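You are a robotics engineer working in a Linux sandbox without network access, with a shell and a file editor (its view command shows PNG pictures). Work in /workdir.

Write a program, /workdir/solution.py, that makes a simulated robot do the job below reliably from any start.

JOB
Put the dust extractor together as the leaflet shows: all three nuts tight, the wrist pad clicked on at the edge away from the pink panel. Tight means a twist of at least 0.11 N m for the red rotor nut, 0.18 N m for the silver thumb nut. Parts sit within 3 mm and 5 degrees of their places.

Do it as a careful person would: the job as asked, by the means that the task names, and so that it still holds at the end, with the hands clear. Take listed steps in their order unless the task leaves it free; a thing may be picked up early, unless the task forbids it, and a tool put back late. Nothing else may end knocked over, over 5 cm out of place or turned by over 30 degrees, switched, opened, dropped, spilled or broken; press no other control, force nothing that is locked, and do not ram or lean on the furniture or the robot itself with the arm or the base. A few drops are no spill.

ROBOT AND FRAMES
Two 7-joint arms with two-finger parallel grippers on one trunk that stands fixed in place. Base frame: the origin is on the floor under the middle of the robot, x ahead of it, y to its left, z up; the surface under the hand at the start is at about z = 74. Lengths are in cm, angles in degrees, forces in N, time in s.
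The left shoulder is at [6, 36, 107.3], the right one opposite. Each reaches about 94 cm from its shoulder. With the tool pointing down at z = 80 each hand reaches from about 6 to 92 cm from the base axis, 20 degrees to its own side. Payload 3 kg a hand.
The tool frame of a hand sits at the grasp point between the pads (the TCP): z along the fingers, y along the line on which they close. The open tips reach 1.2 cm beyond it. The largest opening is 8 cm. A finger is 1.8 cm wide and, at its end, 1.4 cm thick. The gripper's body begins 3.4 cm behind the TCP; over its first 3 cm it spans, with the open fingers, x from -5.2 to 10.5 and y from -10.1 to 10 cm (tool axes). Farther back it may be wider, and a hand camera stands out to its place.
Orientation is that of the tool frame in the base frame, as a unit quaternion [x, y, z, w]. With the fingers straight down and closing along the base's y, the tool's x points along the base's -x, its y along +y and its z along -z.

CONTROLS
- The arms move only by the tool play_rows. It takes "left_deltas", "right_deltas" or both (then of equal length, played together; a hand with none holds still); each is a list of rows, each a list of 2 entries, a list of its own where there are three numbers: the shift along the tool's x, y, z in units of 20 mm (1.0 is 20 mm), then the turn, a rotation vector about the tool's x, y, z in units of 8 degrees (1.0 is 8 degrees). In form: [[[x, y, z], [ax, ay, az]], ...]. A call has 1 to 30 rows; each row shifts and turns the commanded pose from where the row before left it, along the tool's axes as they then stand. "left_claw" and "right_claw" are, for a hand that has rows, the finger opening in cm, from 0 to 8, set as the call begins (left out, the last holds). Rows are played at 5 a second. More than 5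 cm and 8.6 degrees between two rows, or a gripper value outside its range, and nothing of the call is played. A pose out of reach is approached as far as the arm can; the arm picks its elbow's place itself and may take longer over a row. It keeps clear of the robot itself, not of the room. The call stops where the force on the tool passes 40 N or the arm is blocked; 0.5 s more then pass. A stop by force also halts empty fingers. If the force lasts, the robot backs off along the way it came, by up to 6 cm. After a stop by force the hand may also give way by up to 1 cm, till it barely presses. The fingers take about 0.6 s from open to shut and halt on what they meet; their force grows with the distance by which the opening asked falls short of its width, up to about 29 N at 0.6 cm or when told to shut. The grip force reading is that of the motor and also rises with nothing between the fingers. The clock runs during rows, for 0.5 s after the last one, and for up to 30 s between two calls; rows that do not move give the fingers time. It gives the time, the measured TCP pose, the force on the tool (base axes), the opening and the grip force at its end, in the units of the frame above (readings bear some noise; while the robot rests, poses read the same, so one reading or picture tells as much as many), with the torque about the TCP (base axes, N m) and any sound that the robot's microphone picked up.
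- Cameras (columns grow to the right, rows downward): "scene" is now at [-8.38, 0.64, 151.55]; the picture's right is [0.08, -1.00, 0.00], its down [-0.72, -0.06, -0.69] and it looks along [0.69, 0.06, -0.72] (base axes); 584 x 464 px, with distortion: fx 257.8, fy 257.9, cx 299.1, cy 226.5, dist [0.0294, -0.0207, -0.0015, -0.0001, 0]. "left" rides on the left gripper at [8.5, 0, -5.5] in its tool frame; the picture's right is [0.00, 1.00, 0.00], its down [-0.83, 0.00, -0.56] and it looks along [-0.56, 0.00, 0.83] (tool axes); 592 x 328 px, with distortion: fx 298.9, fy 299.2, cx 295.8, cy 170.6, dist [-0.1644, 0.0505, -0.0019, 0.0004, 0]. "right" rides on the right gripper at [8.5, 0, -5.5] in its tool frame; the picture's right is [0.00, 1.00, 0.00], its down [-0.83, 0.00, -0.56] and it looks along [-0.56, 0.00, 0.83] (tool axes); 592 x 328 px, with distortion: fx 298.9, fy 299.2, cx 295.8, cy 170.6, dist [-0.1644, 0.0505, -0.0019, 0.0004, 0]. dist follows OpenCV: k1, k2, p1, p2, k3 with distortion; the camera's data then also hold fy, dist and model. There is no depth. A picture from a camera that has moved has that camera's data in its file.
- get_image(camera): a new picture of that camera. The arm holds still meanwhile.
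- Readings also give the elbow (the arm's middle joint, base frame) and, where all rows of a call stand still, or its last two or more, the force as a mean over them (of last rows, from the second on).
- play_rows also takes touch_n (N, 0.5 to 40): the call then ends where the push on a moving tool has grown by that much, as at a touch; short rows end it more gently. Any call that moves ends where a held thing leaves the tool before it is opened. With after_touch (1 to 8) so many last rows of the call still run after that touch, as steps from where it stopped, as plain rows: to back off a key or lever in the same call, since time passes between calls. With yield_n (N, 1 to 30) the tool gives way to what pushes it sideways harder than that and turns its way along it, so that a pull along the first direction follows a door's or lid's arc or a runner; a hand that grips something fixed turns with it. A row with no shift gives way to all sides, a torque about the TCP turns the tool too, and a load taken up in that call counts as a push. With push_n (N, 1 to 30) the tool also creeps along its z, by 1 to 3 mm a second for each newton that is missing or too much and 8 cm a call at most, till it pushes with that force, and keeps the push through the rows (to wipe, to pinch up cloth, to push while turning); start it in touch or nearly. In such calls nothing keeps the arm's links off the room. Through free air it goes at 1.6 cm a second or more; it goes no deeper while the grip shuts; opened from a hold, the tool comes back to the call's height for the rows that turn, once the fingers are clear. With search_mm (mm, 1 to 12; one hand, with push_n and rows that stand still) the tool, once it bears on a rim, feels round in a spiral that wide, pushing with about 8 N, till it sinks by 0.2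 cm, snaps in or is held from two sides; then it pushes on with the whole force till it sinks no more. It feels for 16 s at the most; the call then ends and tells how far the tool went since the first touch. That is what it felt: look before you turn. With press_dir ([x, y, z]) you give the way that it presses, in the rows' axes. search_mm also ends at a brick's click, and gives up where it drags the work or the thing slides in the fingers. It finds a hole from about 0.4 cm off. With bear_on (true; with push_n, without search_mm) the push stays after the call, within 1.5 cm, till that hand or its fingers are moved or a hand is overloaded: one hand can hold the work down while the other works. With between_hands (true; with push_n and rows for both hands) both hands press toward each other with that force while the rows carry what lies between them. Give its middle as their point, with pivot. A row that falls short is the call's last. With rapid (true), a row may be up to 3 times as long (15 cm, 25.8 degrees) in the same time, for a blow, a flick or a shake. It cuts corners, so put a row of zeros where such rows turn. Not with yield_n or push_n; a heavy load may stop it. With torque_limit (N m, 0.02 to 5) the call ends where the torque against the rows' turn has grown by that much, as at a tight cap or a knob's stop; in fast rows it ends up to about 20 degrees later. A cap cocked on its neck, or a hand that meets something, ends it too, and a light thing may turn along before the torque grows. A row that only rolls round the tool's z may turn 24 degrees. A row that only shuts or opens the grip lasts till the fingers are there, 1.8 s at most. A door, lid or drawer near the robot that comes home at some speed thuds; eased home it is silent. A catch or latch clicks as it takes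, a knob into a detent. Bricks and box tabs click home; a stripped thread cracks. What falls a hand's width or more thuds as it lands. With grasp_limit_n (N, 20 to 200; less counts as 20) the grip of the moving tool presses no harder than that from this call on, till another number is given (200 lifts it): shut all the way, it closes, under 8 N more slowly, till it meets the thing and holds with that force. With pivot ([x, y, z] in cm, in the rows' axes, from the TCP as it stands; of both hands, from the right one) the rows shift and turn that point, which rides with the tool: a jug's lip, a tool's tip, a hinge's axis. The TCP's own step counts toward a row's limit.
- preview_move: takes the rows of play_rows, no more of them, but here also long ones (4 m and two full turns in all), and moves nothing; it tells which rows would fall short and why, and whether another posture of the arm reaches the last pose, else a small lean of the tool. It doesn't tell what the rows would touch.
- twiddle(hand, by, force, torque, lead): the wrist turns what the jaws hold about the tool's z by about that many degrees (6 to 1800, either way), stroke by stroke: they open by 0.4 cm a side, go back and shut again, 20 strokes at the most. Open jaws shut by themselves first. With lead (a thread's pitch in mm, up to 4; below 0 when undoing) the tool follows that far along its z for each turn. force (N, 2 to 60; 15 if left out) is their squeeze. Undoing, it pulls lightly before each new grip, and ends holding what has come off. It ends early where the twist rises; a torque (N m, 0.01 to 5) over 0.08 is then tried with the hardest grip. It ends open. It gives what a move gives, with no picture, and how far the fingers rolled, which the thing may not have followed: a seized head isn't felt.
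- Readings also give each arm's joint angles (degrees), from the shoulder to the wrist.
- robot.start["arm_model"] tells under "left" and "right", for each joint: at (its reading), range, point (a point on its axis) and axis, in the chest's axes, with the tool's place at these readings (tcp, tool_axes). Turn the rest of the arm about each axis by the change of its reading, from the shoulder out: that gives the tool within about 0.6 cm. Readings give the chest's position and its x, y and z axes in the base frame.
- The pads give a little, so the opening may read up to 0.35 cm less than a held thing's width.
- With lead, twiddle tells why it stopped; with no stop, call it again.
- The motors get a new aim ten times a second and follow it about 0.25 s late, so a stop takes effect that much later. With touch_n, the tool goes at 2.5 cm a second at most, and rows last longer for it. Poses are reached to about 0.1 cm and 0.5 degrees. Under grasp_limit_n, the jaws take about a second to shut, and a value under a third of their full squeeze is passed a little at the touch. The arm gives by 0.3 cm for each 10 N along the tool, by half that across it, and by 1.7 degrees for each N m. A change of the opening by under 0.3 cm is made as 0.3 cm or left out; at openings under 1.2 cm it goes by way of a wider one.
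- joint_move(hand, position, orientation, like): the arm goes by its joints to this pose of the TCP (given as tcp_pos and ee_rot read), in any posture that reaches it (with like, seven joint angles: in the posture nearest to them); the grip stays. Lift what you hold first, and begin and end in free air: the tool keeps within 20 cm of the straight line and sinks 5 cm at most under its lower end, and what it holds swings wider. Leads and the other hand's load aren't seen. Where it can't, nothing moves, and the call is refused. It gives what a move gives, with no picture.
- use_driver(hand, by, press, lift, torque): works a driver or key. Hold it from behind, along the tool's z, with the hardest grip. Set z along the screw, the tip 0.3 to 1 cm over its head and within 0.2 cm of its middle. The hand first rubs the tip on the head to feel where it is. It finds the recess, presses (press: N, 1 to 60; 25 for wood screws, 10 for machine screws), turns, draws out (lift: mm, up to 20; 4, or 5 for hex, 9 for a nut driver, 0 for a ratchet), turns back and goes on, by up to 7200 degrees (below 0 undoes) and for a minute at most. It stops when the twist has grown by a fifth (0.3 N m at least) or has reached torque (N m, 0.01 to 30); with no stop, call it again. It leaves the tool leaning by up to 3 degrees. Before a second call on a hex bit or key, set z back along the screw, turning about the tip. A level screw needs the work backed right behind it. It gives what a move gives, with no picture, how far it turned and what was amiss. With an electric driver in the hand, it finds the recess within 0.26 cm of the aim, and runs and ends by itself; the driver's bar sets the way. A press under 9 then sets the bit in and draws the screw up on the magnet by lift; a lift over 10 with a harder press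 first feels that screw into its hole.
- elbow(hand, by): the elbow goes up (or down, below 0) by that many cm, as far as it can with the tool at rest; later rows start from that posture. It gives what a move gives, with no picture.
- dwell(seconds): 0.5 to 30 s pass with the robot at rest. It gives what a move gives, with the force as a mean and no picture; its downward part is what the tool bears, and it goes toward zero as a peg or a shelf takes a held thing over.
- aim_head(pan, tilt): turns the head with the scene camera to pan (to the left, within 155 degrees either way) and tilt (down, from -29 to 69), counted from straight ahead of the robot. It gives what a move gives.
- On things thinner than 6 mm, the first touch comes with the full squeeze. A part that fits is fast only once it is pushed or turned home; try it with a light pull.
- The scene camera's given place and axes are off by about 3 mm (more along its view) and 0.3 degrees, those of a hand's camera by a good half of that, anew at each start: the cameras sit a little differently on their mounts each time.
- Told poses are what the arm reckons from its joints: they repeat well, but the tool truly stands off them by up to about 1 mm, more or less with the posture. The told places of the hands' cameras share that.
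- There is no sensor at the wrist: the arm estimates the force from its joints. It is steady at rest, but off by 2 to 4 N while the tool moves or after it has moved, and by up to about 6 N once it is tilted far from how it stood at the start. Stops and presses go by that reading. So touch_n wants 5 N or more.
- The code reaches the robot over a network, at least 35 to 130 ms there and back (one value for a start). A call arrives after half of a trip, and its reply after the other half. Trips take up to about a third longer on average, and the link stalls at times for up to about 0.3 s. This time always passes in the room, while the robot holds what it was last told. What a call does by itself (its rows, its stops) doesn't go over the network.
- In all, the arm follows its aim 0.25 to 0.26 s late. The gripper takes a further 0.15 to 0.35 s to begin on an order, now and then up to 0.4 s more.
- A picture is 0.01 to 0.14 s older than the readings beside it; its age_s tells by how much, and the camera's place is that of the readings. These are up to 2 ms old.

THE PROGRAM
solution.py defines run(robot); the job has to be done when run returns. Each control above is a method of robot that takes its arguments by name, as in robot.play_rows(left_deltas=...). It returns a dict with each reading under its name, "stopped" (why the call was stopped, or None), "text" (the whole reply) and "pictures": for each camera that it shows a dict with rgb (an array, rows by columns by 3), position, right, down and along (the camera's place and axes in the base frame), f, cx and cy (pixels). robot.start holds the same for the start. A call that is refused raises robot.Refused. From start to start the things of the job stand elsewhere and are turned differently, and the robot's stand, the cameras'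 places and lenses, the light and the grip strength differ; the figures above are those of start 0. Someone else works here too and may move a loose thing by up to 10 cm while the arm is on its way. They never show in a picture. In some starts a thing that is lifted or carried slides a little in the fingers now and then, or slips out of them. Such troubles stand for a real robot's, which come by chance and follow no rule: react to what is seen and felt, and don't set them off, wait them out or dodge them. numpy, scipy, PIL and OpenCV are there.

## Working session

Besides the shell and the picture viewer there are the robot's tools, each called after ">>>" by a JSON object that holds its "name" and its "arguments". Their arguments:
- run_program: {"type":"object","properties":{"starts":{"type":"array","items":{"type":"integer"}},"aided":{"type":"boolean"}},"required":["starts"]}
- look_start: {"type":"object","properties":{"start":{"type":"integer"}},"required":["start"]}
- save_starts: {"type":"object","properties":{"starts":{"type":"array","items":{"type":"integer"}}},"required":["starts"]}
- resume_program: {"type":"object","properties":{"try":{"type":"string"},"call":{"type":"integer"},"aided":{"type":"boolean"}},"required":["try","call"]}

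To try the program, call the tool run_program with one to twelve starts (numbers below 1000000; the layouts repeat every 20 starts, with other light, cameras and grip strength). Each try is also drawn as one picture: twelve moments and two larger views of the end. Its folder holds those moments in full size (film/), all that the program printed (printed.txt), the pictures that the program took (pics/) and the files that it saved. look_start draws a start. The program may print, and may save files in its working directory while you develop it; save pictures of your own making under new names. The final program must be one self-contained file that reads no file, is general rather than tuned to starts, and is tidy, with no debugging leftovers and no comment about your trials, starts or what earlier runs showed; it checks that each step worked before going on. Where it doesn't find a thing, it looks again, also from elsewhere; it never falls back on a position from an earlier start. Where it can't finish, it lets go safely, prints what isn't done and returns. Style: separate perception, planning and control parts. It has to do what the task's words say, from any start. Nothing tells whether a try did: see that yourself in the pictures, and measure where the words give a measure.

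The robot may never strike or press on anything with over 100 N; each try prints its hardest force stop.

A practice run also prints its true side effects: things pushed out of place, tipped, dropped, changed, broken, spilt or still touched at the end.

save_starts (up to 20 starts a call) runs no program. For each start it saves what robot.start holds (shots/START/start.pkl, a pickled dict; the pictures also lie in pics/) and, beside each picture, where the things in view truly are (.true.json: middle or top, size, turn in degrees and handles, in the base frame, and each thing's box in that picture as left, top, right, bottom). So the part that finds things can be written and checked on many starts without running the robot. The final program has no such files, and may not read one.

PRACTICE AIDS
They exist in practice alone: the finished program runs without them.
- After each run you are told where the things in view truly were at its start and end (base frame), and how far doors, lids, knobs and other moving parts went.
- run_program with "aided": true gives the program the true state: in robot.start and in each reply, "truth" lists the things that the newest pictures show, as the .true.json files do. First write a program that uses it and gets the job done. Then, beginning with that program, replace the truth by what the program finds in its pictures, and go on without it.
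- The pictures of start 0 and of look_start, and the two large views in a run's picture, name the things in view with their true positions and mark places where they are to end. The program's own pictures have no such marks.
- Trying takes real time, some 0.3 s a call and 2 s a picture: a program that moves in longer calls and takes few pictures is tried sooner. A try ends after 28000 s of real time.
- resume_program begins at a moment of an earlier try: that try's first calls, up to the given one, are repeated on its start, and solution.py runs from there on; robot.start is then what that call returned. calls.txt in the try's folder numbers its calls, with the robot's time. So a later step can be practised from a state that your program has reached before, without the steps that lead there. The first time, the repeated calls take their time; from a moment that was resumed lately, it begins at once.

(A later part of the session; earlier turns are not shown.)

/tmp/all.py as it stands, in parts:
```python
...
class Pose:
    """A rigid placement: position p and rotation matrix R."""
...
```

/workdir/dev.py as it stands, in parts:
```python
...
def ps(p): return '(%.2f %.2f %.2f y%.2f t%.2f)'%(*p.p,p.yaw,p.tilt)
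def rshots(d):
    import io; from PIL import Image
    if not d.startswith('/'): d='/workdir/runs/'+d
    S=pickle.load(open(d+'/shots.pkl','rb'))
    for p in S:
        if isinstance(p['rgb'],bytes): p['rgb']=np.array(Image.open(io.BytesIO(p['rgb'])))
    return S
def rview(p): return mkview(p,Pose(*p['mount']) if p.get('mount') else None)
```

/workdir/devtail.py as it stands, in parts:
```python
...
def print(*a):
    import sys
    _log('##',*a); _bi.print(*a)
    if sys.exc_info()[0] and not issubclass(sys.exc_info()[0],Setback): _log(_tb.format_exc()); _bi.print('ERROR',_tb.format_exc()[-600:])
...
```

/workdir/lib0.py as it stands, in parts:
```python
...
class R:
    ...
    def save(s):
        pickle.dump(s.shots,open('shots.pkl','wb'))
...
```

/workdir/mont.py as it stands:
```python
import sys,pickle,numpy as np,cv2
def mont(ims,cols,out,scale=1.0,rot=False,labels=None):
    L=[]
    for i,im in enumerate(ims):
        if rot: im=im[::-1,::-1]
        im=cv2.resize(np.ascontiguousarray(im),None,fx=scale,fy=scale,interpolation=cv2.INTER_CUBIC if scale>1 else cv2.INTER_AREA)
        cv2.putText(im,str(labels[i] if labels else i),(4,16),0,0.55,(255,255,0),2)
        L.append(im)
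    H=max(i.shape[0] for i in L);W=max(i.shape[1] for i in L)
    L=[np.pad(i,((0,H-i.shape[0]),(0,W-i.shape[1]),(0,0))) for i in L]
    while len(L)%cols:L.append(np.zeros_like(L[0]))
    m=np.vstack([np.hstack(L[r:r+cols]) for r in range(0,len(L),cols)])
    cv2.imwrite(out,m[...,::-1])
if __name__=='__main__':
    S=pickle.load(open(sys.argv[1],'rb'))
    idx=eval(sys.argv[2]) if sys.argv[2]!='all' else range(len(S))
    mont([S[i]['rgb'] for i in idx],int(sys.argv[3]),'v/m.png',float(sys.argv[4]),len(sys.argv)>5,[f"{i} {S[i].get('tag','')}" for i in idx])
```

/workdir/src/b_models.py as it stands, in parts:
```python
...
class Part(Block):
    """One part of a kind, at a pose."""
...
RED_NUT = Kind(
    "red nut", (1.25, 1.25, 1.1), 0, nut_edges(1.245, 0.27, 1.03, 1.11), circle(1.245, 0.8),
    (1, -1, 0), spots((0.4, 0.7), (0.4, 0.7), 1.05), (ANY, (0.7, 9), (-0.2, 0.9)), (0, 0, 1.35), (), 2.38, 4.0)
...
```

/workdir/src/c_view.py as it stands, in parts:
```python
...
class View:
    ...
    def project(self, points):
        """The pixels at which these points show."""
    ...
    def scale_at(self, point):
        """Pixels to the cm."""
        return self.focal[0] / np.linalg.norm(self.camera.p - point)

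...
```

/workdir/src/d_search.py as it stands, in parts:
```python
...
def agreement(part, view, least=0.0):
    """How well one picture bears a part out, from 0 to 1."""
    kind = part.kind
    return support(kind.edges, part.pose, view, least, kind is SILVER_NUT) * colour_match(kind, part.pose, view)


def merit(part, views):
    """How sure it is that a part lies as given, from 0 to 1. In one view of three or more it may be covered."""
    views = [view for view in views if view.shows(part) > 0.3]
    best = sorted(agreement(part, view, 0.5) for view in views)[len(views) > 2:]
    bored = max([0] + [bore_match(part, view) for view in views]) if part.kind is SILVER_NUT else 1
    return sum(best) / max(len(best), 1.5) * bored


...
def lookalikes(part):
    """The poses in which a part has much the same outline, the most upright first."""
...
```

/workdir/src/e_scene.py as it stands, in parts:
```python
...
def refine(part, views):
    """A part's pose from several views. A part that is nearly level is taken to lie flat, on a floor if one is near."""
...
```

>>> {"name": "run_program", "arguments": {"starts": [700,701,702,703,704,705,706,707,708,709]}}

```text
start 700: the program ran to its end; ended at 816 s after 420 calls; force stops 0; side effects: none; picture: runs/051_start700/film.png
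truly, at the start (base frame, cm): extractor housing middle [73.3, 4.3, 78.6], turned -1.0 degrees; extractor rotor middle [52.2, 28.0, 75.7], turned 28.0 degrees; filter frame middle [73.2, 34.7, 76.2], turned -92.0 degrees; filter cartridge middle [55.7, -10.0, 76.0], turned -179.0 degrees; filter cartridge middle [56.6, -20.6, 76.0], turned -90.0 degrees; extractor grille middle [76.7, -19.7, 75.6], turned -113.0 degrees; red rotor nut middle [49.6, 40.6, 75.3], turned 105.0 degrees; silver thumb nut middle [57.9, 42.7, 75.4], turned -92.0 degrees; silver thumb nut middle [63.1, 45.8, 75.4], turned 10.0 degrees; wrist pad middle [56.6, -28.8, 75.9], turned 0.0 degrees; rotor board middle [65.2, 34.9, 74.4], turned -92.0 degrees; filter board middle [65.6, -20.0, 74.4], turned -90.0 degrees
truly, at the end (base frame, cm): extractor housing middle [67.4, 5.5, 78.6], turned -3.0 degrees; filter frame middle [67.4, 5.4, 80.0], turned 177.0 degrees; filter cartridge middle [64.1, 5.6, 80.1], turned 177.0 degrees; filter cartridge middle [70.7, 5.2, 80.1], turned -3.0 degrees; extractor grille middle [67.4, 5.5, 82.2], turned -3.0 degrees; silver thumb nut middle [75.0, 5.1, 82.3], turned -165.0 degrees; silver thumb nut middle [59.8, 5.8, 82.3], turned -67.0 degrees; wrist pad middle [67.6, 10.7, 82.9], turned -3.0 degrees; rotor board middle [65.2, 34.9, 74.4], turned -92.0 degrees; filter board middle [65.6, -20.0, 74.4], turned -90.0 degrees; black powder jar middle [74.6, -44.0, 76.1], turned -90.0 degrees; purple powder jar middle [74.6, -50.5, 76.1], turned -90.0 degrees; yellow powder jar middle [81.1, -44.0, 76.1], turned -90.0 degrees; beige powder jar middle [81.1, -50.5, 76.1], turned -90.0 degrees; green lacquer bottle middle [87.6, -44.0, 77.4], turned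 -90.0 degrees
truly, parts that move: door lever turns from 0 (shut) to 40 (open) degrees: -0 at the start, -0 to -0 on the way, -0 at the end
The extractor is assembled.

start 701: the program ran to its end; ended at 844 s after 434 calls; force stops 0; side effects: none; picture: runs/051_start701/film.png
truly, at the start (base frame, cm): extractor housing middle [64.1, 0.0, 78.6], turned -9.0 degrees; extractor rotor middle [56.1, 16.6, 75.7], turned 91.0 degrees; filter frame middle [73.9, 24.1, 76.2], turned -87.0 degrees; filter cartridge middle [55.7, -21.1, 76.0], turned -87.0 degrees; filter cartridge middle [56.3, -29.9, 76.0], turned -87.0 degrees; extractor grille middle [73.6, -23.6, 75.6], turned -90.0 degrees; red rotor nut middle [50.1, 32.8, 75.3], turned -54.0 degrees; silver thumb nut middle [58.1, 30.9, 75.4], turned -87.0 degrees; silver thumb nut middle [63.6, 31.2, 75.4], turned -87.0 degrees; wrist pad middle [60.6, -39.5, 75.9], turned -105.0 degrees; filter board middle [65.2, -28.8, 74.4], turned -87.0 degrees; dust extractor leaflet middle [94.9, 7.3, 87.3], turned -88.0 degrees; door lever middle [23.9, 62.2, 102.1], turned to -0.0 degrees (shut 0.0, open 40.0); rotor board middle [65.9, 23.8, 74.4], turned -87.0 degrees
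truly, at the end (base frame, cm): extractor housing middle [63.4, 0.5, 78.6], turned -16.0 degrees; filter frame middle [63.4, 0.5, 80.0], turned 164.0 degrees; filter cartridge middle [60.3, 1.3, 80.1], turned -16.0 degrees; filter cartridge middle [66.6, -0.4, 80.1], turned -16.0 degrees; extractor grille middle [63.4, 0.6, 82.2], turned -16.0 degrees; silver thumb nut middle [56.1, 2.6, 82.3], turned -154.0 degrees; silver thumb nut middle [70.7, -1.6, 82.3], turned -157.0 degrees; wrist pad middle [64.9, 5.6, 82.9], turned 164.0 degrees; filter board middle [65.2, -28.8, 74.4], turned -87.0 degrees; rotor board middle [65.9, 23.8, 74.4], turned -87.0 degrees; black powder jar middle [74.6, -54.0, 76.1], turned -90.0 degrees; door lever middle [23.9, 62.2, 102.1], turned to -0.0 degrees (shut 0.0, open 40.0); purple powder jar middle [74.6, -60.5, 76.1], turned -90.0 degrees; yellow powder jar middle [81.1, -54.0, 76.1], turned -90.0 degrees
truly, parts that move: door lever turns from 0 (shut) to 40 (open) degrees: -0 at the start, -0 to -0 on the way, -0 at the end
silver nut: it has moved
The extractor is assembled.

start 702: the program ran to its end; ended at 779 s after 425 calls; force stops 0; side effects: none; picture: runs/051_start702/film.png
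truly, at the start (base frame, cm): extractor housing middle [71.2, -8.0, 78.6], turned -90.0 degrees; extractor rotor middle [56.9, 15.7, 75.7], turned -11.0 degrees; filter frame middle [78.0, 16.8, 76.2], turned 2.0 degrees; filter cartridge middle [61.5, -24.7, 76.0], turned -92.0 degrees; filter cartridge middle [61.2, -33.5, 76.0], turned -92.0 degrees; extractor grille middle [80.3, -37.1, 75.6], turned -11.0 degrees; red rotor nut middle [57.6, 27.5, 75.3], turned -90.0 degrees; silver thumb nut middle [63.1, 27.5, 75.4], turned -90.0 degrees; silver thumb nut middle [68.7, 29.0, 75.4], turned 40.0 degrees; wrist pad middle [60.9, -41.7, 75.9], turned -2.0 degrees; filter board middle [70.2, -33.2, 74.4], turned -92.0 degrees; door lever middle [28.8, 57.2, 102.1], turned to -0.0 degrees (shut 0.0, open 40.0); rotor board middle [70.6, 20.0, 74.4], turned -90.0 degrees
truly, at the end (base frame, cm): extractor housing middle [66.1, -4.4, 78.6], turned -90.0 degrees; filter frame middle [66.2, -4.4, 80.0], turned 91.0 degrees; filter cartridge middle [66.3, -7.7, 80.1], turned -89.0 degrees; filter cartridge middle [66.1, -1.1, 80.1], turned -89.0 degrees; extractor grille middle [66.1, -4.4, 82.2], turned -89.0 degrees; silver thumb nut middle [66.2, -12.0, 82.3], turned -142.0 degrees; silver thumb nut middle [66.1, 3.2, 82.3], turned -16.0 degrees; wrist pad middle [71.3, -4.3, 82.9], turned 91.0 degrees; filter board middle [70.2, -33.2, 74.4], turned -92.0 degrees; door lever middle [28.8, 57.2, 102.1], turned to -0.0 degrees (shut 0.0, open 40.0); rotor board middle [70.6, 20.0, 74.4], turned -90.0 degrees; black powder jar middle [79.6, -59.0, 76.1], turned -90.0 degrees
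truly, parts that move: door lever turns from 0 (shut) to 40 (open) degrees: -0 at the start, -0 to -0 on the way, -0 at the end
The extractor is assembled.

start 703: the program ran to its end; ended at 925 s after 487 calls; force stops 0; side effects: none; picture: runs/051_start703/film.png
truly, at the start (base frame, cm): extractor housing middle [62.9, -1.5, 78.6], turned 5.0 degrees; extractor rotor middle [46.6, 21.5, 75.7], turned -90.0 degrees; filter frame middle [63.6, 25.0, 76.2], turned -90.0 degrees; filter cartridge middle [46.5, -22.0, 76.0], turned -88.0 degrees; filter cartridge middle [46.7, -30.8, 76.0], turned -88.0 degrees; extractor grille middle [69.4, -32.1, 75.6], turned -93.0 degrees; red rotor nut middle [40.5, 32.2, 75.3], turned 123.0 degrees; silver thumb nut middle [48.1, 32.5, 75.4], turned -90.0 degrees; silver thumb nut middle [52.8, 36.6, 75.1], turned -32.0 degrees; wrist pad middle [46.9, -39.0, 75.9], turned 2.0 degrees; rotor board middle [55.6, 25.0, 74.4], turned -90.0 degrees; filter board middle [55.7, -29.9, 74.4], turned -88.0 degrees
truly, at the end (base frame, cm): extractor housing middle [57.1, -1.6, 78.6], turned 2.0 degrees; filter frame middle [57.2, -1.6, 80.0], turned -178.0 degrees; filter cartridge middle [54.0, -1.8, 80.1], turned 2.0 degrees; filter cartridge middle [60.6, -1.6, 80.1], turned 2.0 degrees; extractor grille middle [57.1, -1.6, 82.2], turned 2.0 degrees; silver thumb nut middle [64.7, -1.3, 82.3], turned -139.0 degrees; silver thumb nut middle [49.5, -1.9, 82.3], turned -58.0 degrees; wrist pad middle [56.9, 3.6, 82.9], turned 2.0 degrees; filter board middle [55.7, -29.9, 74.4], turned -88.0 degrees; rotor board middle [55.6, 24.9, 74.4], turned -90.0 degrees; black powder jar middle [64.6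, -54.0, 76.1], turned -90.0 degrees; yellow powder jar middle [71.1, -54.0, 76.1], turned -90.0 degrees; purple powder jar middle [64.6, -60.5, 76.1], turned -90.0 degrees; green lacquer bottle middle [77.6, -54.0, 77.4], turned -90.0 degrees; beige powder jar middle [71.1, -60.5, 76.1], turned -90.0 degrees; orange lacquer bottle middle [77.6, -60.5, 77.4], turned -90.0 degrees
grille: the right hand was stopped: stopped in row 7 (right hand): the held thing left the tool; the commanded pose is now the measured one
silver nut: it leans and is laid flat first
The extractor is assembled.

start 704: the program ran to its end; ended at 789 s after 428 calls; force stops 0; side effects: none; picture: runs/051_start704/film.png
truly, at the start (base frame, cm): extractor housing middle [68.1, -9.6, 78.6], turned -136.0 degrees; extractor rotor middle [51.1, 10.1, 75.7], turned 177.0 degrees; filter frame middle [73.6, 20.0, 76.2], turned -90.0 degrees; filter cartridge middle [56.6, -26.8, 76.0], turned -90.0 degrees; filter cartridge middle [56.6, -35.6, 76.0], turned -90.0 degrees; extractor grille middle [77.0, -38.2, 75.6], turned 1.0 degrees; red rotor nut middle [50.4, 21.5, 75.3], turned -112.0 degrees; silver thumb nut middle [58.1, 27.5, 75.4], turned -90.0 degrees; silver thumb nut middle [63.6, 27.5, 75.4], turned -90.0 degrees; wrist pad middle [56.6, -43.8, 75.9], turned 0.0 degrees; rotor board middle [65.6, 20.0, 74.4], turned -90.0 degrees; filter board middle [65.6, -35.0, 74.4], turned -90.0 degrees; door lever middle [23.8, 57.2, 102.1], turned to -0.0 degrees (shut 0.0, open 40.0)
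truly, at the end (base frame, cm): extractor housing middle [66.3, -9.0, 78.6], turned -141.0 degrees; filter frame middle [66.3, -9.0, 80.0], turned -141.0 degrees; filter cartridge middle [68.9, -7.0, 80.1], turned -141.0 degrees; filter cartridge middle [63.8, -11.1, 80.1], turned -141.0 degrees; extractor grille middle [66.3, -9.1, 82.2], turned -141.0 degrees; silver thumb nut middle [60.4, -13.8, 82.3], turned -158.0 degrees; silver thumb nut middle [72.2, -4.3, 82.3], turned -154.0 degrees; wrist pad middle [69.5, -13.2, 82.9], turned 39.0 degrees; filter board middle [65.6, -35.0, 74.4], turned -90.0 degrees; rotor board middle [65.6, 20.0, 74.4], turned -90.0 degrees; door lever middle [23.8, 57.2, 102.1], turned to -0.0 degrees (shut 0.0, open 40.0); black powder jar middle [74.6, -59.0, 76.1], turned -90.0 degrees; yellow powder jar middle [81.1, -59.0, 76.1], turned -90.0 degrees; purple powder jar middle [74.6, -65.5, 76.1], turned -90.0 degrees
truly, parts that move: door lever turns from 0 (shut) to 40 (open) degrees: -0 at the start, -0 to -0 on the way, -0 at the end
The extractor is assembled.

start 705: the program ran to its end; ended at 5923 s after 2790 calls; force stops 0; side effects: none; picture: runs/051_start705/film.png
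truly, at the start (base frame, cm): extractor housing middle [74.4, 2.5, 78.6], turned -93.0 degrees; extractor rotor middle [56.8, 21.0, 75.7], turned -150.0 degrees; filter frame middle [73.4, 29.6, 76.2], turned -91.0 degrees; filter cartridge middle [56.0, -15.4, 76.0], turned -100.0 degrees; filter cartridge middle [56.6, -25.6, 76.0], turned -90.0 degrees; extractor grille middle [73.6, -25.0, 75.6], turned -90.0 degrees; red rotor nut middle [49.3, 37.5, 75.3], turned -143.0 degrees; silver thumb nut middle [58.0, 37.2, 75.4], turned -91.0 degrees; silver thumb nut middle [62.3, 40.3, 75.4], turned -126.0 degrees; wrist pad middle [56.6, -33.8, 75.9], turned 0.0 degrees; filter board middle [65.6, -25.0, 74.4], turned -90.0 degrees; rotor board middle [65.4, 29.7, 74.4], turned -91.0 degrees; door lever middle [23.9, 67.2, 102.1], turned to -0.0 degrees (shut 0.0, open 40.0); black powder jar middle [74.6, -49.0, 76.1], turned -90.0 degrees; yellow powder jar middle [81.1, -49.0, 76.1], turned -90.0 degrees; purple towel middle [100.1, -28.6, 76.1], its own corners [[107.0, -26.6, 74.3], [102.4, -18.3, 74.3], [91.8, -18.9, 76.6], [90.4, -43.6, 75.3]], 32% lying open
truly, at the end (base frame, cm): extractor housing middle [68.9, 1.2, 78.6], turned -95.0 degrees; extractor rotor middle [68.9, 1.2, 76.3], turned 114.0 degrees; filter frame middle [73.4, 29.6, 76.2], turned -91.0 degrees; filter cartridge middle [56.0, -15.4, 76.0], turned -100.0 degrees; filter cartridge middle [56.6, -25.6, 76.0], turned -90.0 degrees; extractor grille middle [73.6, -25.0, 75.6], turned -90.0 degrees; red rotor nut middle [68.9, 1.3, 77.8], turned -55.0 degrees; silver thumb nut middle [58.0, 37.2, 75.4], turned -91.0 degrees; silver thumb nut middle [62.3, 40.3, 75.4], turned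 -126.0 degrees; wrist pad middle [56.6, -33.8, 75.9], turned 0.0 degrees; rotor board middle [65.4, 29.7, 74.4], turned -91.0 degrees; filter board middle [65.6, -25.0, 74.4], turned -90.0 degrees; black powder jar middle [74.6, -49.0, 76.1], turned -90.0 degrees; purple powder jar middle [74.6, -55.5, 76.1], turned -90.0 degrees; yellow powder jar middle [81.1, -49.0, 76.1], turned -90.0 degrees; door lever middle [23.9, 67.2, 102.1], turned to -0.0 degrees (shut 0.0, open 40.0)
truly, parts that move: door lever turns from 0 (shut) to 40 (open) degrees: -0 at the start, -0 to -0 on the way, -0 at the end
red nut: the left hand was stopped: stopped in row 11 (left hand): the held thing left the tool; the commanded pose is now the measured one
red nut: it does not get tight
red nut: it does not get tight
red nut: it does not get tight
red nut: it does not get tight
red nut: it does not get tight
red nut: it does not get tight
red nut: it does not get tight
red nut: it does not get tight
red nut: it does not get tight
Not done: red nut, frame, cartridge, cartridge, grille, silver nut, silver nut, wrist pad

start 706: the program ran to its end; ended at 782 s after 425 calls; force stops 0; side effects: none; picture: runs/051_start706/film.png
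truly, at the start (base frame, cm): extractor housing middle [70.3, -8.9, 78.6], turned 92.0 degrees; extractor rotor middle [50.3, 13.5, 75.7], turned -136.0 degrees; filter frame middle [73.6, 20.0, 76.2], turned -90.0 degrees; filter cartridge middle [58.4, -27.4, 76.0], turned -88.0 degrees; filter cartridge middle [56.6, -35.6, 76.0], turned -90.0 degrees; extractor grille middle [73.6, -35.0, 75.6], turned -90.0 degrees; red rotor nut middle [49.3, 26.0, 75.3], turned 63.0 degrees; silver thumb nut middle [58.1, 27.5, 75.4], turned -90.0 degrees; silver thumb nut middle [63.6, 27.5, 75.4], turned -90.0 degrees; wrist pad middle [56.6, -43.8, 75.9], turned 0.0 degrees; rotor board middle [65.6, 20.0, 74.4], turned -90.0 degrees; filter board middle [65.6, -35.0, 74.4], turned -90.0 degrees; dust extractor leaflet middle [93.6, 4.8, 87.3], turned -89.0 degrees
truly, at the end (base frame, cm): extractor housing middle [65.6, -5.2, 78.6], turned 91.0 degrees; filter frame middle [65.6, -5.2, 80.0], turned -88.0 degrees; filter cartridge middle [65.7, -8.5, 80.1], turned -88.0 degrees; filter cartridge middle [65.6, -1.9, 80.1], turned -88.0 degrees; extractor grille middle [65.6, -5.2, 82.2], turned 92.0 degrees; silver thumb nut middle [65.4, 2.4, 82.3], turned -139.0 degrees; silver thumb nut middle [65.8, -12.8, 82.3], turned -157.0 degrees; wrist pad middle [60.4, -5.4, 82.9], turned 92.0 degrees; filter board middle [65.6, -35.0, 74.4], turned -90.0 degrees; rotor board middle [65.6, 20.0, 74.4], turned -90.0 degrees; door lever middle [23.8, 57.2, 102.1], turned to -0.0 degrees (shut 0.0, open 40.0); black powder jar middle [74.6, -59.0, 76.1], turned -90.0 degrees; yellow powder jar middle [81.1, -59.0, 76.1], turned -90.0 degrees; purple powder jar middle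 [74.6, -65.5, 76.1], turned -90.0 degrees
truly, parts that move: door lever turns from 0 (shut) to 40 (open) degrees: -0 at the start, -0 to -0 on the way, -0 at the end
The extractor is assembled.

start 707: the program ran to its end; ended at 876 s after 458 calls; force stops 0; side effects: none; picture: runs/051_start707/film.png
truly, at the start (base frame, cm): extractor housing middle [68.0, -7.9, 78.6], turned -178.0 degrees; extractor rotor middle [57.6, 12.9, 75.7], turned 76.0 degrees; filter frame middle [73.3, 17.7, 76.2], turned -91.0 degrees; filter cartridge middle [56.3, -24.0, 76.0], turned 170.0 degrees; filter cartridge middle [56.8, -35.4, 76.0], turned -89.0 degrees; extractor grille middle [76.2, -38.4, 75.6], turned 3.0 degrees; red rotor nut middle [53.5, 29.6, 75.0], turned 10.0 degrees; silver thumb nut middle [57.9, 25.4, 75.4], turned -91.0 degrees; silver thumb nut middle [63.4, 25.4, 75.4], turned -91.0 degrees; wrist pad middle [57.0, -43.6, 75.9], turned 1.0 degrees; rotor board middle [65.3, 17.8, 74.4], turned -91.0 degrees; filter board middle [65.8, -34.6, 74.4], turned -89.0 degrees; door lever middle [23.8, 57.2, 102.1], turned to -0.0 degrees (shut 0.0, open 40.0)
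truly, at the end (base frame, cm): extractor housing middle [63.3, -5.6, 78.6], turned 179.0 degrees; filter frame middle [63.4, -5.6, 80.0], turned 179.0 degrees; filter cartridge middle [66.7, -5.7, 80.1], turned 179.0 degrees; filter cartridge middle [60.2, -5.6, 80.1], turned -1.0 degrees; extractor grille middle [63.4, -5.5, 82.2], turned 179.0 degrees; silver thumb nut middle [70.9, -5.7, 82.3], turned -146.0 degrees; silver thumb nut middle [55.7, -5.5, 82.3], turned -153.0 degrees; wrist pad middle [63.3, -10.7, 82.9], turned -1.0 degrees; filter board middle [65.8, -34.6, 74.4], turned -89.0 degrees; rotor board middle [65.3, 17.8, 74.4], turned -91.0 degrees; door lever middle [23.8, 57.2, 102.1], turned to -0.0 degrees (shut 0.0, open 40.0); black powder jar middle [74.6, -59.0, 76.1], turned -90.0 degrees; yellow powder jar middle [81.1, -59.0, 76.1], turned -90.0 degrees; purple powder jar middle [74.6, -65.5, 76.1], turned -90.0 degrees
truly, parts that move: door lever turns from 0 (shut) to 40 (open) degrees: -0 at the start, -0 to -0 on the way, -0 at the end
red nut: it leans and is laid flat first
The extractor is assembled.

start 708: the program ran to its end; ended at 898 s after 478 calls; force stops 0; side effects: none; picture: runs/051_start708/film.png
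truly, at the start (base frame, cm): extractor housing middle [52.2, 3.9, 78.6], turned -54.0 degrees; extractor rotor middle [37.7, 27.3, 75.7], turned 128.0 degrees; filter frame middle [58.3, 30.2, 76.2], turned -92.0 degrees; filter cartridge middle [42.2, -15.0, 76.0], turned -91.0 degrees; filter cartridge middle [42.5, -25.1, 76.0], turned -80.0 degrees; extractor grille middle [59.0, -23.6, 75.6], turned -91.0 degrees; red rotor nut middle [34.1, 42.1, 75.1], turned 144.0 degrees; silver thumb nut middle [43.0, 38.1, 75.4], turned -92.0 degrees; silver thumb nut middle [48.5, 37.9, 75.4], turned -92.0 degrees; wrist pad middle [41.8, -32.0, 75.9], turned -1.0 degrees; rotor board middle [50.3, 30.4, 74.4], turned -92.0 degrees; filter board middle [51.0, -23.4, 74.4], turned -91.0 degrees; dust extractor leaflet middle [84.8, 7.6, 87.3], turned -101.0 degrees
truly, at the end (base frame, cm): extractor housing middle [52.1, 3.7, 78.6], turned -57.0 degrees; filter frame middle [52.1, 3.7, 80.0], turned -57.0 degrees; filter cartridge middle [53.8, 0.9, 80.1], turned -57.0 degrees; filter cartridge middle [50.2, 6.5, 80.1], turned -58.0 degrees; extractor grille middle [52.1, 3.7, 82.2], turned -57.0 degrees; silver thumb nut middle [47.9, 10.1, 82.3], turned -164.0 degrees; silver thumb nut middle [56.2, -2.6, 82.3], turned -161.0 degrees; wrist pad middle [56.5, 6.6, 82.9], turned 123.0 degrees; rotor board middle [50.3, 30.4, 74.4], turned -92.0 degrees; black powder jar middle [59.6, -49.0, 76.1], turned -90.0 degrees; filter board middle [51.0, -23.4, 74.4], turned -91.0 degrees; yellow powder jar middle [66.1, -49.0, 76.1], turned -90.0 degrees; purple powder jar middle [59.6, -55.5, 76.1], turned -90.0 degrees; green lacquer bottle middle [72.6, -49.0, 77.4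], turned -90.0 degrees; beige powder jar middle [66.1, -55.5, 76.1], turned -90.0 degrees; orange lacquer bottle middle [72.6, -55.5, 77.4], turned -90.0 degrees
red nut: it leans and is laid flat first
grille: it has moved
The extractor is assembled.

start 709: the program ran to its end; ended at 801 s after 432 calls; force stops 0; side effects: none; picture: runs/051_start709/film.png
truly, at the start (base frame, cm): extractor housing middle [67.2, 2.6, 78.6], turned 90.0 degrees; extractor rotor middle [59.6, 24.7, 75.7], turned -2.0 degrees; filter frame middle [78.6, 30.0, 76.2], turned -90.0 degrees; filter cartridge middle [62.7, -15.7, 76.0], turned -91.0 degrees; filter cartridge middle [62.6, -24.5, 76.0], turned -91.0 degrees; extractor grille middle [81.9, -26.7, 75.6], turned 88.0 degrees; red rotor nut middle [55.5, 37.5, 75.3], turned 135.0 degrees; silver thumb nut middle [63.1, 37.5, 75.4], turned -90.0 degrees; silver thumb nut middle [68.6, 37.5, 75.4], turned -90.0 degrees; wrist pad middle [67.3, -34.4, 75.9], turned 45.0 degrees; filter board middle [71.6, -24.1, 74.4], turned -91.0 degrees; rotor board middle [70.6, 30.0, 74.4], turned -90.0 degrees; door lever middle [28.9, 67.2, 102.1], turned to -0.0 degrees (shut 0.0, open 40.0)
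truly, at the end (base frame, cm): extractor housing middle [67.2, 5.3, 78.6], turned 87.0 degrees; filter frame middle [67.2, 5.4, 80.0], turned -92.0 degrees; filter cartridge middle [67.4, 8.7, 80.1], turned -92.0 degrees; filter cartridge middle [67.1, 2.0, 80.1], turned -92.0 degrees; extractor grille middle [67.2, 5.3, 82.2], turned 87.0 degrees; red rotor nut middle [67.2, 5.3, 77.9], turned 82.0 degrees; silver thumb nut middle [67.5, 12.9, 82.3], turned -146.0 degrees; silver thumb nut middle [66.8, -2.3, 82.3], turned -160.0 degrees; wrist pad middle [62.1, 5.6, 82.9], turned 87.0 degrees; rotor board middle [70.6, 30.0, 74.4], turned -90.0 degrees; filter board middle [71.6, -24.1, 74.4], turned -91.0 degrees; black powder jar middle [79.6, -49.0, 76.1], turned -90.0 degrees; door lever middle [28.9, 67.2, 102.1], turned to -0.0 degrees (shut 0.0, open 40.0); purple powder jar middle [79.6, -55.5, 76.1], turned -90.0 degrees; yellow powder jar middle [86.1, -49.0, 76.1], turned -90.0 degrees
truly, parts that move: door lever turns from 0 (shut) to 40 (open) degrees: -0 at the start, -0 to -0 on the way, -0 at the end
cartridge: it has moved
The extractor is assembled.
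```

```bash
cd /workdir; ./DB 051 | cut -c1-260; W=230 ./L2 051_start705 "held thing left" 30 60 | cut -c1-230
```

```text
051_start700 gf 36  | red  nan !0  zNone T | sil  nan !2  zNone T | sil  nan !2  zNone T
051_start701 gf 46  | red  nan !2  zNone T | sil  nan !2  zNone T | sil  nan !2  zNone T
051_start702 gf 32  | red  nan !2  zNone T | sil  nan !2  zNone T | sil  nan !0  zNone T
051_start703 gf 36  | red  nan !2  zNone T | sil  nan !1  zNone T | sil  nan !1  zNone T
051_start704 gf 39  | red  nan !2  zNone T | sil  nan !2  zNone T | sil  nan !2  zNone T
051_start705 gf 40  | red  nan ......................................... zNone T
051_start706 gf 33  | red  nan !1  zNone T | sil  nan !2  zNone T | sil  nan !2  zNone T
051_start707 gf 34  | red  nan !1  zNone T | sil  nan !2  zNone T | sil  nan !1  zNone T
051_start708 gf 34  | red  nan !0  zNone T | sil  nan !1  zNone T | sil  nan !14  zNone T
051_start709 gf 38  | red  nan !1  zNone T | sil  nan !2  zNone T | sil  nan !1  zNone T
123.8 c60 l 1 {'claw': 0} p [56.98, 21.26, 77.16] h-18.1 F [-1.7, 1.6, -0.1] w 3.22 38.4 j7 -12.1 ey 26.49 
125.3 c61 l 4 p [56.98, 21.24, 78.67] h-18.1 F [-1.1, -0.8, -1.2] w 3.22 39.1 j7 -11.3 ey 26.8 
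126.9 c62 l 5 p [56.9, 21.2, 87.16] h-18.1 F [-1.2, 0.1, -2.3] w 3.22 39.6 j7 -7.1 ey 29.19 
130.5 c63 l 11 p [68.81, 0.95, 87.21] h-54.7 F [-0.3, -0.4, -0.5] w 3.22 39.0 j7 -27.7 ey 21.59 
130.5 track_held rotor (68.78 1.05 84.81 y-32.2 t0.5) 0.69 d[0.1 0.03 0.05] 
130.5 track_level housing (68.78 0.97 74.00 y-94.6 t0.0) 0.80 moved 0.01 
132.2 c65 l 4 p [68.89, 0.81, 81.76] h-54.7 F [-0.8, -0.1, -1.2] w 3.22 38.9 j7 -27.8 ey 20.91 
136.7 c66 l 21 {'touch_n': 6.0} p [68.84, 0.83, 77.76] h-54.7 F [-0.2, 0.0, -1.7] w 3.22 38.8 j7 -27.8 ey 20.4 ['stopped in row 19 : the force on the tool changed by as much as was asked']
136.7 inserted at (68.79 0.93 75.36 y-32.2 t0.2)
138.7 c67 l 1 {'claw': 5.0} p [68.86, 0.85, 77.7] h-54.7 F [-0.1, -0.1, -1.4] w 5.03 0.1 j7 -27.8 ey 20.4 
140.9 c68 l 8 p [68.8, 0.87, 89.91] h-54.7 F [0.9, 0.5, -0.8] w 5.03 0.1 j7 -27.1 ey 22.2 
142.5 c69 l 5 {'claw': 6.0} p [68.75, 1.0, 91.98] h-29.2 F [-0.5, -0.5, -1.4] w 6.03 0.0 j7 -3.4 ey 21.78 
142.5 track_level housing (68.80 0.99 74.01 y-94.6 t0.0) 0.84 moved 0.03 
142.5 judge rotor sup 0.64 col 1.00 [0.03 0. 0.03] tilt 0.3
142.5 seated True 
142.5 > complete red nut call 70
142.5 > make_room red nut call 70
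147.6 c71 l 12 {'claw': 7.0} p [47.42, 35.63, 89.98] h44.6 F [0.4, 0.3, -0.4] w 7.03 0.0 j7 47.8 ey 37.3 
150.8 c73 l 12 {'claw': 7.0} p [47.27, 39.67, 89.98] h-40.0 F [-0.7, -0.1, -0.4] w 7.03 0.1 j7 -40.1 ey 38.6 
150.8 find red nut 0.75(49.35 37.72 74.80 y-0.3 t1.7) 
150.8 located (49.35 37.70 74.80 y-0.4 t0.0) 
150.8 best_grasp (49.35 37.70 74.80 y-0.4 t0.0) heading 0 lean 0 open 4.0 drawback 0 crowd 0 strain 2 
153.1 c75 l 6 {'claw': 4.0} p [49.34, 37.75, 89.98] h0.0 F [-0.9, 0.9, 0.5] w 4.03 0.1 j7 -1.0 ey 36.89 
154.6 c76 l 4 p [49.26, 37.7, 81.59] h-0.1 F [-0.1, 0.1, -0.4] w 4.03 0.0 j7 -17.4 ey 32.01 
154.6 best_grasp (49.35 37.69 74.80 y-0.5 t0.0) heading -0 lean 0 open 4.0 drawback 0 crowd 0 strain 2 
156.1 c78 l 2 {'claw': 4.0} p [49.37, 37.7, 81.64] h-0.2 F [-0.3, -0.1, -0.6] w 4.03 0.0 j7 -17.4 ey 32.01 
160.8 c79 l 20 {'touch_n': 6.0} p [49.37, 37.72, 76.17] h-0.1 F [-1.0, 0.2, -0.5] w 4.03 0.0 j7 -27.3 ey 30.8 
162.0 c80 l 1 {'claw': 0} p [49.37, 37.71, 76.17] h-0.2 F [-0.9, 0.2, -0.4] w 2.37 39.2 j7 -27.3 ey 30.8 
163.6 c81 l 5 p [49.38, 37.7, 77.63] h-0.2 F [-0.3, 0.7, -0.4] w 2.37 39.4 j7 -25.1 ey 30.79 
165.2 c82 l 5 p [49.37, 37.7, 86.14] h-0.1 F [-0.3, -0.1, -0.7] w 2.37 38.8 j7 -8.3 ey 34.3 
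167.9 c83 l 18 p [61.8, 14.3, 86.14] h-34.6 F [0.9, -0.1, 0.0] w 0.0 27.5 j7 -22.3 ey 24.27 ['heard: thud', 'stopped in row 11 : the held thing left the tool']
167.9 ## red nut: the left hand was stopped: stopped in row 11 : the held thing left the tool
167.9 > let_go call 83
168.9 c84 l 1 {'claw': 1.5} p [61.78, 14.26, 86.14] h-34.6 F [0.2, 0.5, -0.4] w 1.52 0.0 j7 -22.2 ey 24.31 
170.3 c85 l 4 p [61.78, 14.29, 92.0] h-34.6 F [-0.5, 0.4, -0.1] w 1.52 0.1 j7 -19.9 ey 26.09 
170.3 > make_room red nut call 85
173.4 c86 l 3 p [61.75, 14.31, 94.0] h-34.6 F [0.6, -0.7, -0.1] w 1.52 0.0 j7 -19.1 ey 26.7 
176.2 c87 l 11 {'claw': 7.0} p [59.99, 12.23, 94.0] h46.2 F [0.4, -0.5, -1.5] w 6.99 0.1 j7 60.7 ey 24.8 
179.0 c89 l 10 {'claw': 7.0} p [59.25, 15.28, 94.04] h-21.4 F [0.3, 0.7, -1.8] w 6.99 0.1 j7 -5.5 ey 27.79 
181.8 c91 l 10 {'claw': 7.0} p [61.83, 17.07, 94.05] h-88.9 F [0.1, -0.5, 0.8] w 6.99 0.0 j7 -74.4 ey 28.5 
181.8 find red nut 0.78(59.60 16.96 73.86 y0.0 t2.8) 4.8s
188.2 c93 l 4 {'claw': 7.0} p [60.62, 19.81, 89.94] h-106.8 F [0.9, 0.6, -0.8] w 6.99 0.1 j7 -94.4 ey 29.0 
190.8 c95 l 9 {'claw': 7.0} p [57.43, 19.06, 89.95] h-43.1 F [0.5, 0.5, -1.5] w 6.99 0.1 j7 -31.7 ey 28.21 
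192.9 c97 l 7 {'claw': 7.0} p [56.64, 16.68, 89.97] h4.2 F [-0.3, 0.5, -1.6] w 6.99 0.0 j7 17.0 ey 26.91 
195.5 c99 l 9 {'claw': 7.0} p [58.66, 14.16, 89.93] h67.4 F [1.0, -0.7, 0.0] w 6.99 0.2 j7 76.5 ey 23.21 
195.5 find red nut 0.69(59.60 16.94 73.84 y0.3 t1.5) 
195.5 located (59.59 16.94 73.99 y0.2 t0.0) 
195.5 best_grasp (59.59 16.94 73.99 y0.2 t0.0) heading -90 lean 0 open 4.0 drawback 0 crowd 35 strain 70 9.3s
211.7 c101 l 20 {'claw': 4.0} p [59.63, 16.94, 89.95] h-89.8 F [-1.5, -0.3, -1.7] w 4.0 0.1 j7 -74.2 ey 28.4 
213.3 c102 l 5 p [59.57, 16.93, 80.87] h-89.7 F [-0.6, -0.5, -1.3] w 4.0 0.1 j7 -77.2 ey 25.78 
213.3 best_grasp (59.62 16.95 73.99 y0.1 t0.0) heading -90 lean 0 open 4.0 drawback 0 crowd 36 strain 70 8.8s
223.3 c104 l 2 {'claw': 4.0} p [59.68, 16.92, 80.9] h-89.7 F [-0.9, -0.3, -0.8] w 4.0 0.1 j7 -77.3 ey 25.78 
227.9 c105 l 20 {'touch_n': 6.0} p [59.63, 16.94, 75.39] h-90.2 F [-0.7, -0.2, -1.0] w 4.0 0.0 j7 -78.7 ey 24.9 
229.4 c106 l 1 {'claw': 0} p [59.63, 16.94, 75.38] h-90.2 F [-0.7, -0.2, -0.9] w 2.41 38.8 j7 -78.7 ey 24.9 
230.8 c107 l 4 p [59.63, 16.93, 76.83] h-90.2 F [-0.2, 0.2, -1.3] w 2.41 39.0 j7 -78.3 ey 25.2 
232.4 c108 l 5 p [59.64, 16.96, 86.13] h-90.2 F [0.9, 0.1, -0.1] w 2.41 38.7 j7 -76.1 ey 27.2 
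234.8 c109 l 9 p [68.71, 0.92, 86.15] h-55.0 F [0.1, 0.2, -0.6] w 2.41 39.0 j7 -33.1 ey 19.19 
234.8 track_held red nut (68.71 0.99 84.83 y35.1 t0.8) 0.45 d[ 0.06 0.04 -0.03] 
234.8 track_level housing (68.78 0.97 74.02 y-94.6 t0.0) 0.85 moved 0.03 
236.5 c111 l 4 p [68.8, 0.87, 80.47] h-54.5 F [-2.5, -0.7, -0.6] w 2.41 39.4 j7 -32.6 ey 18.4 
238.3 c112 l 10 {'touch_n': 6.0} p [68.83, 0.88, 79.75] h-54.5 F [-1.4, 0.2, -0.1] w 2.41 38.6 j7 -32.6 ey 18.3 ['stopped in row 6 : the force on the tool changed by as much as was asked']
239.8 c113 l 4 {'push_n': 9} p [68.77, 0.9, 79.08] h-54.5 F [-1.8, 2.0, -0.7] w 2.41 38.7 j7 -32.6 ey 18.29 
241.3 c114 l 4 {'touch_n': 6.0} p [68.76, 0.9, 78.69] h-54.5 F [-0.5, 0.1, 0.3] w 2.41 39.0 j7 -32.7 ey 18.31 ['stopped in row 4 : the force on the tool changed by as much as was asked']
241.3 inserted at (68.75 0.98 77.37 y35.6 t0.2)
242.5 c115 l 1 {'claw': 3.28} p [68.76, 0.9, 78.7] h-54.5 F [-0.3, -0.1, 0.1] w 3.29 0.0 j7 -32.7 ey 18.31 
243.5 c116 l 2 p [68.75, 1.05, 79.35] h-39.2 F [-0.1, -0.5, -1.0] w 3.29 0.0 j7 -19.1 ey 17.9 
244.9 c117 l 1 {'claw': 2.23} p [68.74, 0.99, 79.35] h-39.4 F [-0.3, -0.9, -1.0] w 2.37 17.9 j7 -19.3 ey 17.9 
246.8 c118 l 6 p [68.78, 0.96, 79.33] h-150.1 F [0.8, -0.3, 0.7] w 2.37 18.0 j7 -117.8 ey 22.72 
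247.8 c119 l 1 {'claw': 3.28} p [68.71, 0.95, 79.35] h-149.7 F [-2.2, -0.2, 0.0] w 3.37 0.1 j7 -117.5 ey 22.7 
249.8 c120 l 6 p [68.72, 0.99, 79.3] h-39.6 F [0.9, -1.0, -0.6] w 3.37 0.0 j7 -19.2 ey 18.0 
251.0 c121 l 1 {'claw': 2.23} p [68.7, 0.98, 79.27] h-39.5 F [0.7, -0.6, 0.2] w 2.37 17.2 j7 -19.1 ey 18.0 
252.8 c122 l 6 p [68.81, 0.96, 79.33] h-149.9 F [3.4, -0.9, -0.4] w 2.37 17.7 j7 -117.7 ey 22.61 
254.3 c123 l 1 {'claw': 3.28} p [68.71, 0.95, 79.23] h-149.6 F [-0.6, 0.6, -0.3] w 3.29 0.0 j7 -117.7 ey 22.6 
256.1 c124 l 6 p [68.71, 0.99, 79.25] h-39.2 F [-0.6, -0.2, -1.0] w 3.29 0.1 j7 -18.8 ey 17.99 
257.6 c125 l 1 {'claw': 2.23} p [68.7, 0.96, 79.26] h-39.4 F [-0.2, 0.4, -1.2] w 2.41 18.1 j7 -18.9 ey 17.99 
259.4 c126 l 6 p [68.79, 0.97, 79.26] h-149.6 F [3.4, -0.4, -0.5] w 2.41 18.0 j7 -118.1 ey 22.51 
261.1 c127 l 1 {'claw': 3.28} p [68.7, 0.97, 79.2] h-149.6 F [-0.4, 0.3, -0.3] w 3.29 0.1 j7 -118.0 ey 22.5 
262.9 c128 l 6 p [68.74, 1.01, 79.21] h-38.9 F [-0.7, 1.1, 0.0] w 3.29 0.0 j7 -18.9 ey 17.8 
264.2 c129 l 1 {'claw': 2.23} p [68.7, 1.01, 79.25] h-39.6 F [-0.2, -0.5, -0.2] w 2.37 17.7 j7 -19.6 ey 17.92 
266.0 c130 l 6 p [68.81, 0.96, 79.23] h-150.0 F [3.2, -0.6, -0.5] w 2.37 17.9 j7 -117.9 ey 22.7 
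267.5 c131 l 1 {'claw': 3.28} p [68.72, 0.97, 79.22] h-149.5 F [0.6, -0.2, -0.6] w 3.26 0.0 j7 -117.6 ey 22.7 
269.3 c132 l 6 p [68.71, 1.03, 79.18] h-39.3 F [-1.1, 0.7, 0.2] w 3.26 0.0 j7 -18.7 ey 17.99 
270.4 c133 l 1 {'claw': 2.23} p [68.68, 0.99, 79.18] h-39.5 F [-0.8, 0.8, 0.5] w 2.37 18.2 j7 -18.9 ey 17.99 
272.2 c134 l 6 p [68.8, 0.93, 79.23] h-149.7 F [1.7, -1.1, -0.5] w 2.37 17.9 j7 -117.4 ey 22.72 
273.4 c135 l 1 {'claw': 3.28} p [68.76, 0.99, 79.2] h-149.7 F [-0.3, -1.1, -1.0] w 3.29 0.0 j7 -117.4 ey 22.69 
275.2 c136 l 6 p [68.75, 1.0, 79.19] h-38.9 F [-0.8, 0.4, 0.3] w 3.29 0.0 j7 -18.2 ey 17.9 
276.2 c137 l 1 {'claw': 2.23} p [68.76, 0.97, 79.15] h-39.7 F [-1.8, 0.9, 0.2] w 2.41 17.6 j7 -18.9 ey 18.0 
278.1 c138 l 6 p [68.82, 0.96, 79.2] h-149.7 F [2.1, -0.1, -0.6] w 2.41 17.8 j7 -117.5 ey 22.71 
279.6 c139 l 1 {'claw': 3.28} p [68.73, 0.97, 79.09] h-149.6 F [-0.5, -0.7, -1.5] w 3.29 0.1 j7 -117.6 ey 22.7 
281.4 c140 l 6 p [68.71, 1.08, 79.1] h-39.0 F [0.0, 0.4, -0.6] w 3.29 0.0 j7 -18.5 ey 17.89 
282.8 c141 l 1 {'claw': 2.23} p [68.71, 1.01, 79.1] h-39.3 F [0.1, 0.0, -0.3] w 2.37 18.1 j7 -18.8 ey 17.89 
```

```bash
cd /workdir && ls -l --time-style=full-iso runs/051_start*/film.png | awk '{print $7,$9}'; grep -n "shot" runs/051_start705/log.txt | sed -n 24,45p; cat dev.py | head -50
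```

```text
00:00:00.000000000 runs/051_start700/film.png
00:00:00.000000000 runs/051_start701/film.png
00:00:00.000000000 runs/051_start702/film.png
00:00:00.000000000 runs/051_start703/film.png
00:00:00.000000000 runs/051_start704/film.png
00:00:00.000000000 runs/051_start705/film.png
00:00:00.000000000 runs/051_start706/film.png
00:00:00.000000000 runs/051_start707/film.png
00:00:00.000000000 runs/051_start708/film.png
00:00:00.000000000 runs/051_start709/film.png
108: 142.5    shot 23 look_down
116: 147.6    shot 24 locate red nut
118: 150.8    shot 25 locate red nut
124: 154.6    shot 26 inspect red nut
140: 176.2    shot 27 locate red nut
142: 179.0    shot 28 locate red nut
144: 181.8    shot 29 locate red nut
147: 188.2    shot 30 locate red nut
149: 190.8    shot 31 locate red nut
151: 192.9    shot 32 locate red nut
153: 195.5    shot 33 locate red nut
160: 213.3    shot 34 inspect red nut
168: 234.8    shot 35 aim red nut
470: 862.6    shot 36 look_down
782:1509.1    shot 37 look_down
1084:2138.2    shot 38 look_down
1395:2765.4    shot 39 look_down
1698:3397.8    shot 40 look_down
2002:4026.1    shot 41 look_down
2304:4656.0    shot 42 look_down
2608:5289.9    shot 43 look_down
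import pickle,glob,numpy as np,cv2,sys
cv2.setNumThreads(1)
from mont import mont
for f in sorted(glob.glob('/workdir/src/[a-g]_*.py')): exec(compile(open(f).read(),f,'exec'))
def shots(s): return pickle.load(open(f'/workdir/data/{s}/shots.pkl','rb'))
def toolof(p):
    h=p['cam']; st=p['state']
    return Pose(st[h+'_tcp_pos'],Rotation.from_quat(st[h+'_ee_rot']).as_matrix())
def mkview(p,mount=None):
    v=View(p,toolof(p),p['state'][p['cam']+'_gripper_width'],mount or Pose()); v.raw=p; return v
def tpose(t): return Pose.level([*t['centre'][:2],t['foot_top_z'][0]],t['yaw'])
def things(s): return pickle.load(open(f'/workdir/data/{s}/things.pkl','rb'))
def named(L,n): return [t for t in L if t['name']==n]
def overlay(v,items,scale=2,crop=None,mask=True):
    im=v.raw['rgb'].copy()
    if mask: im[v.free==0]=(im[v.free==0]*0.7+np.array([0,0,70])).astype(np.uint8)
    im=cv2.resize(im,None,fx=scale,fy=scale,interpolation=cv2.INTER_CUBIC)
    allp=[]
    for e,pose in items:
        P,uv,n=v.trace(e.placed(pose))
        if len(P)==0: continue
        off,cl=v.nearest_edges(uv,n,3); allp.append(uv)
        for a,b,o,c in zip(uv,n,off,cl):
            t=np.array([b[1],-b[0]])*0.8
            col=(0,255,0) if abs(o)<1 and c>0.5 else (255,255,0) if c>0.5 else (255,0,255)
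            f=lambda q:tuple(np.round(((q+0.5)*scale-0.5)*16).astype(int).tolist())
            cv2.line(im,f(a-t),f(a+t),col,1,cv2.LINE_AA,4)
    if crop and allp:
        c=((np.concatenate(allp).min(0)+np.concatenate(allp).max(0))/2*scale).astype(int); k=int(crop*scale)
        im=np.pad(im,((k,k),(k,k),(0,0)))[c[1]:c[1]+2*k,c[0]:c[0]+2*k]
    return np.ascontiguousarray(im[::-1,::-1])
def ps(p): return '(%.2f %.2f %.2f y%.2f t%.2f)'%(*p.p,p.yaw,p.tilt)
def rshots(d):
    import io; from PIL import Image
    if not d.startswith('/'): d='/workdir/runs/'+d
    S=pickle.load(open(d+'/shots.pkl','rb'))
    for p in S:
        if isinstance(p['rgb'],bytes): p['rgb']=np.array(Image.open(io.BytesIO(p['rgb'])))
    return S
def rview(p): return mkview(p,Pose(*p['mount']) if p.get('mount') else None)
```

```bash
cd /workdir && export OMP_NUM_THREADS=1 OPENBLAS_NUM_THREADS=1 && cat > t29.py <<'EOF'
from dev import *
from PIL import Image
S=rshots('051_start705')
P={24:(49.35,37.7,75.3),25:(49.35,37.7,75.3),26:(49.35,37.7,75.3),35:(68.71,0.99,85.4),36:(68.78,0.97,77.9)}
T=[]
for i in (24,25,26,27,30,31,32,33,34,35,36,37):
    v=rview(S[i]); c=v.project(np.array(P.get(i,(59.6,16.94,74.5)))).astype(int); k=int(2.6*v.scale_at(np.array(P.get(i,(59.6,16.94,74.5)))))
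    im=np.pad(S[i]['rgb'],((k,k),(k,k),(0,0)))[c[1]:c[1]+2*k,c[0]:c[0]+2*k][::-1,::-1]
    im=cv2.resize(np.ascontiguousarray(im),(300,300),interpolation=cv2.INTER_CUBIC); cv2.putText(im,str(i),(5,20),0,0.7,(255,255,0),2); T.append(im)
Image.fromarray(np.vstack([np.hstack(T[i:i+4]) for i in (0,4,8)])).save('v/705a.png')
for ids,p in (((24,25),(49.35,37.7,74.8)),((30,31,32,33),(59.6,16.94,73.9)),((30,31,32,33,34),(59.6,16.94,73.9))):
    V=[rview(S[i]) for i in ids]; part=Part(RED_NUT,Pose(p))
    for pose in lookalikes(part):
        q=refine(Part(RED_NUT,pose),V); print(ids,ps(q),'%.3f'%merit(Part(RED_NUT,q),V),np.round([agreement(Part(RED_NUT,q),v,0.5) for v in V],2))
EOF
python3 t29.py
```

```text
(24, 25) (49.35 37.70 74.80 y-0.08 t0.00) 0.733 [0.74 0.72]
(24, 25) (49.34 37.68 76.10 y89.40 t177.66) 0.525 [0.56 0.49]
(30, 31, 32, 33) (59.59 16.94 73.99 y-0.08 t0.00) 0.668 [0.44 0.61 0.71 0.68]
(30, 31, 32, 33) (59.63 16.93 75.13 y169.95 t179.23) 0.705 [0.69 0.67 0.71 0.72]
(30, 31, 32, 33, 34) (59.62 16.95 73.99 y-0.14 t0.00) 0.616 [0.52 0.61 0.67 0.67 0.45]
(30, 31, 32, 33, 34) (59.64 16.93 75.11 y-171.55 t179.32) 0.701 [0.71 0.66 0.72 0.72 0.65]
```

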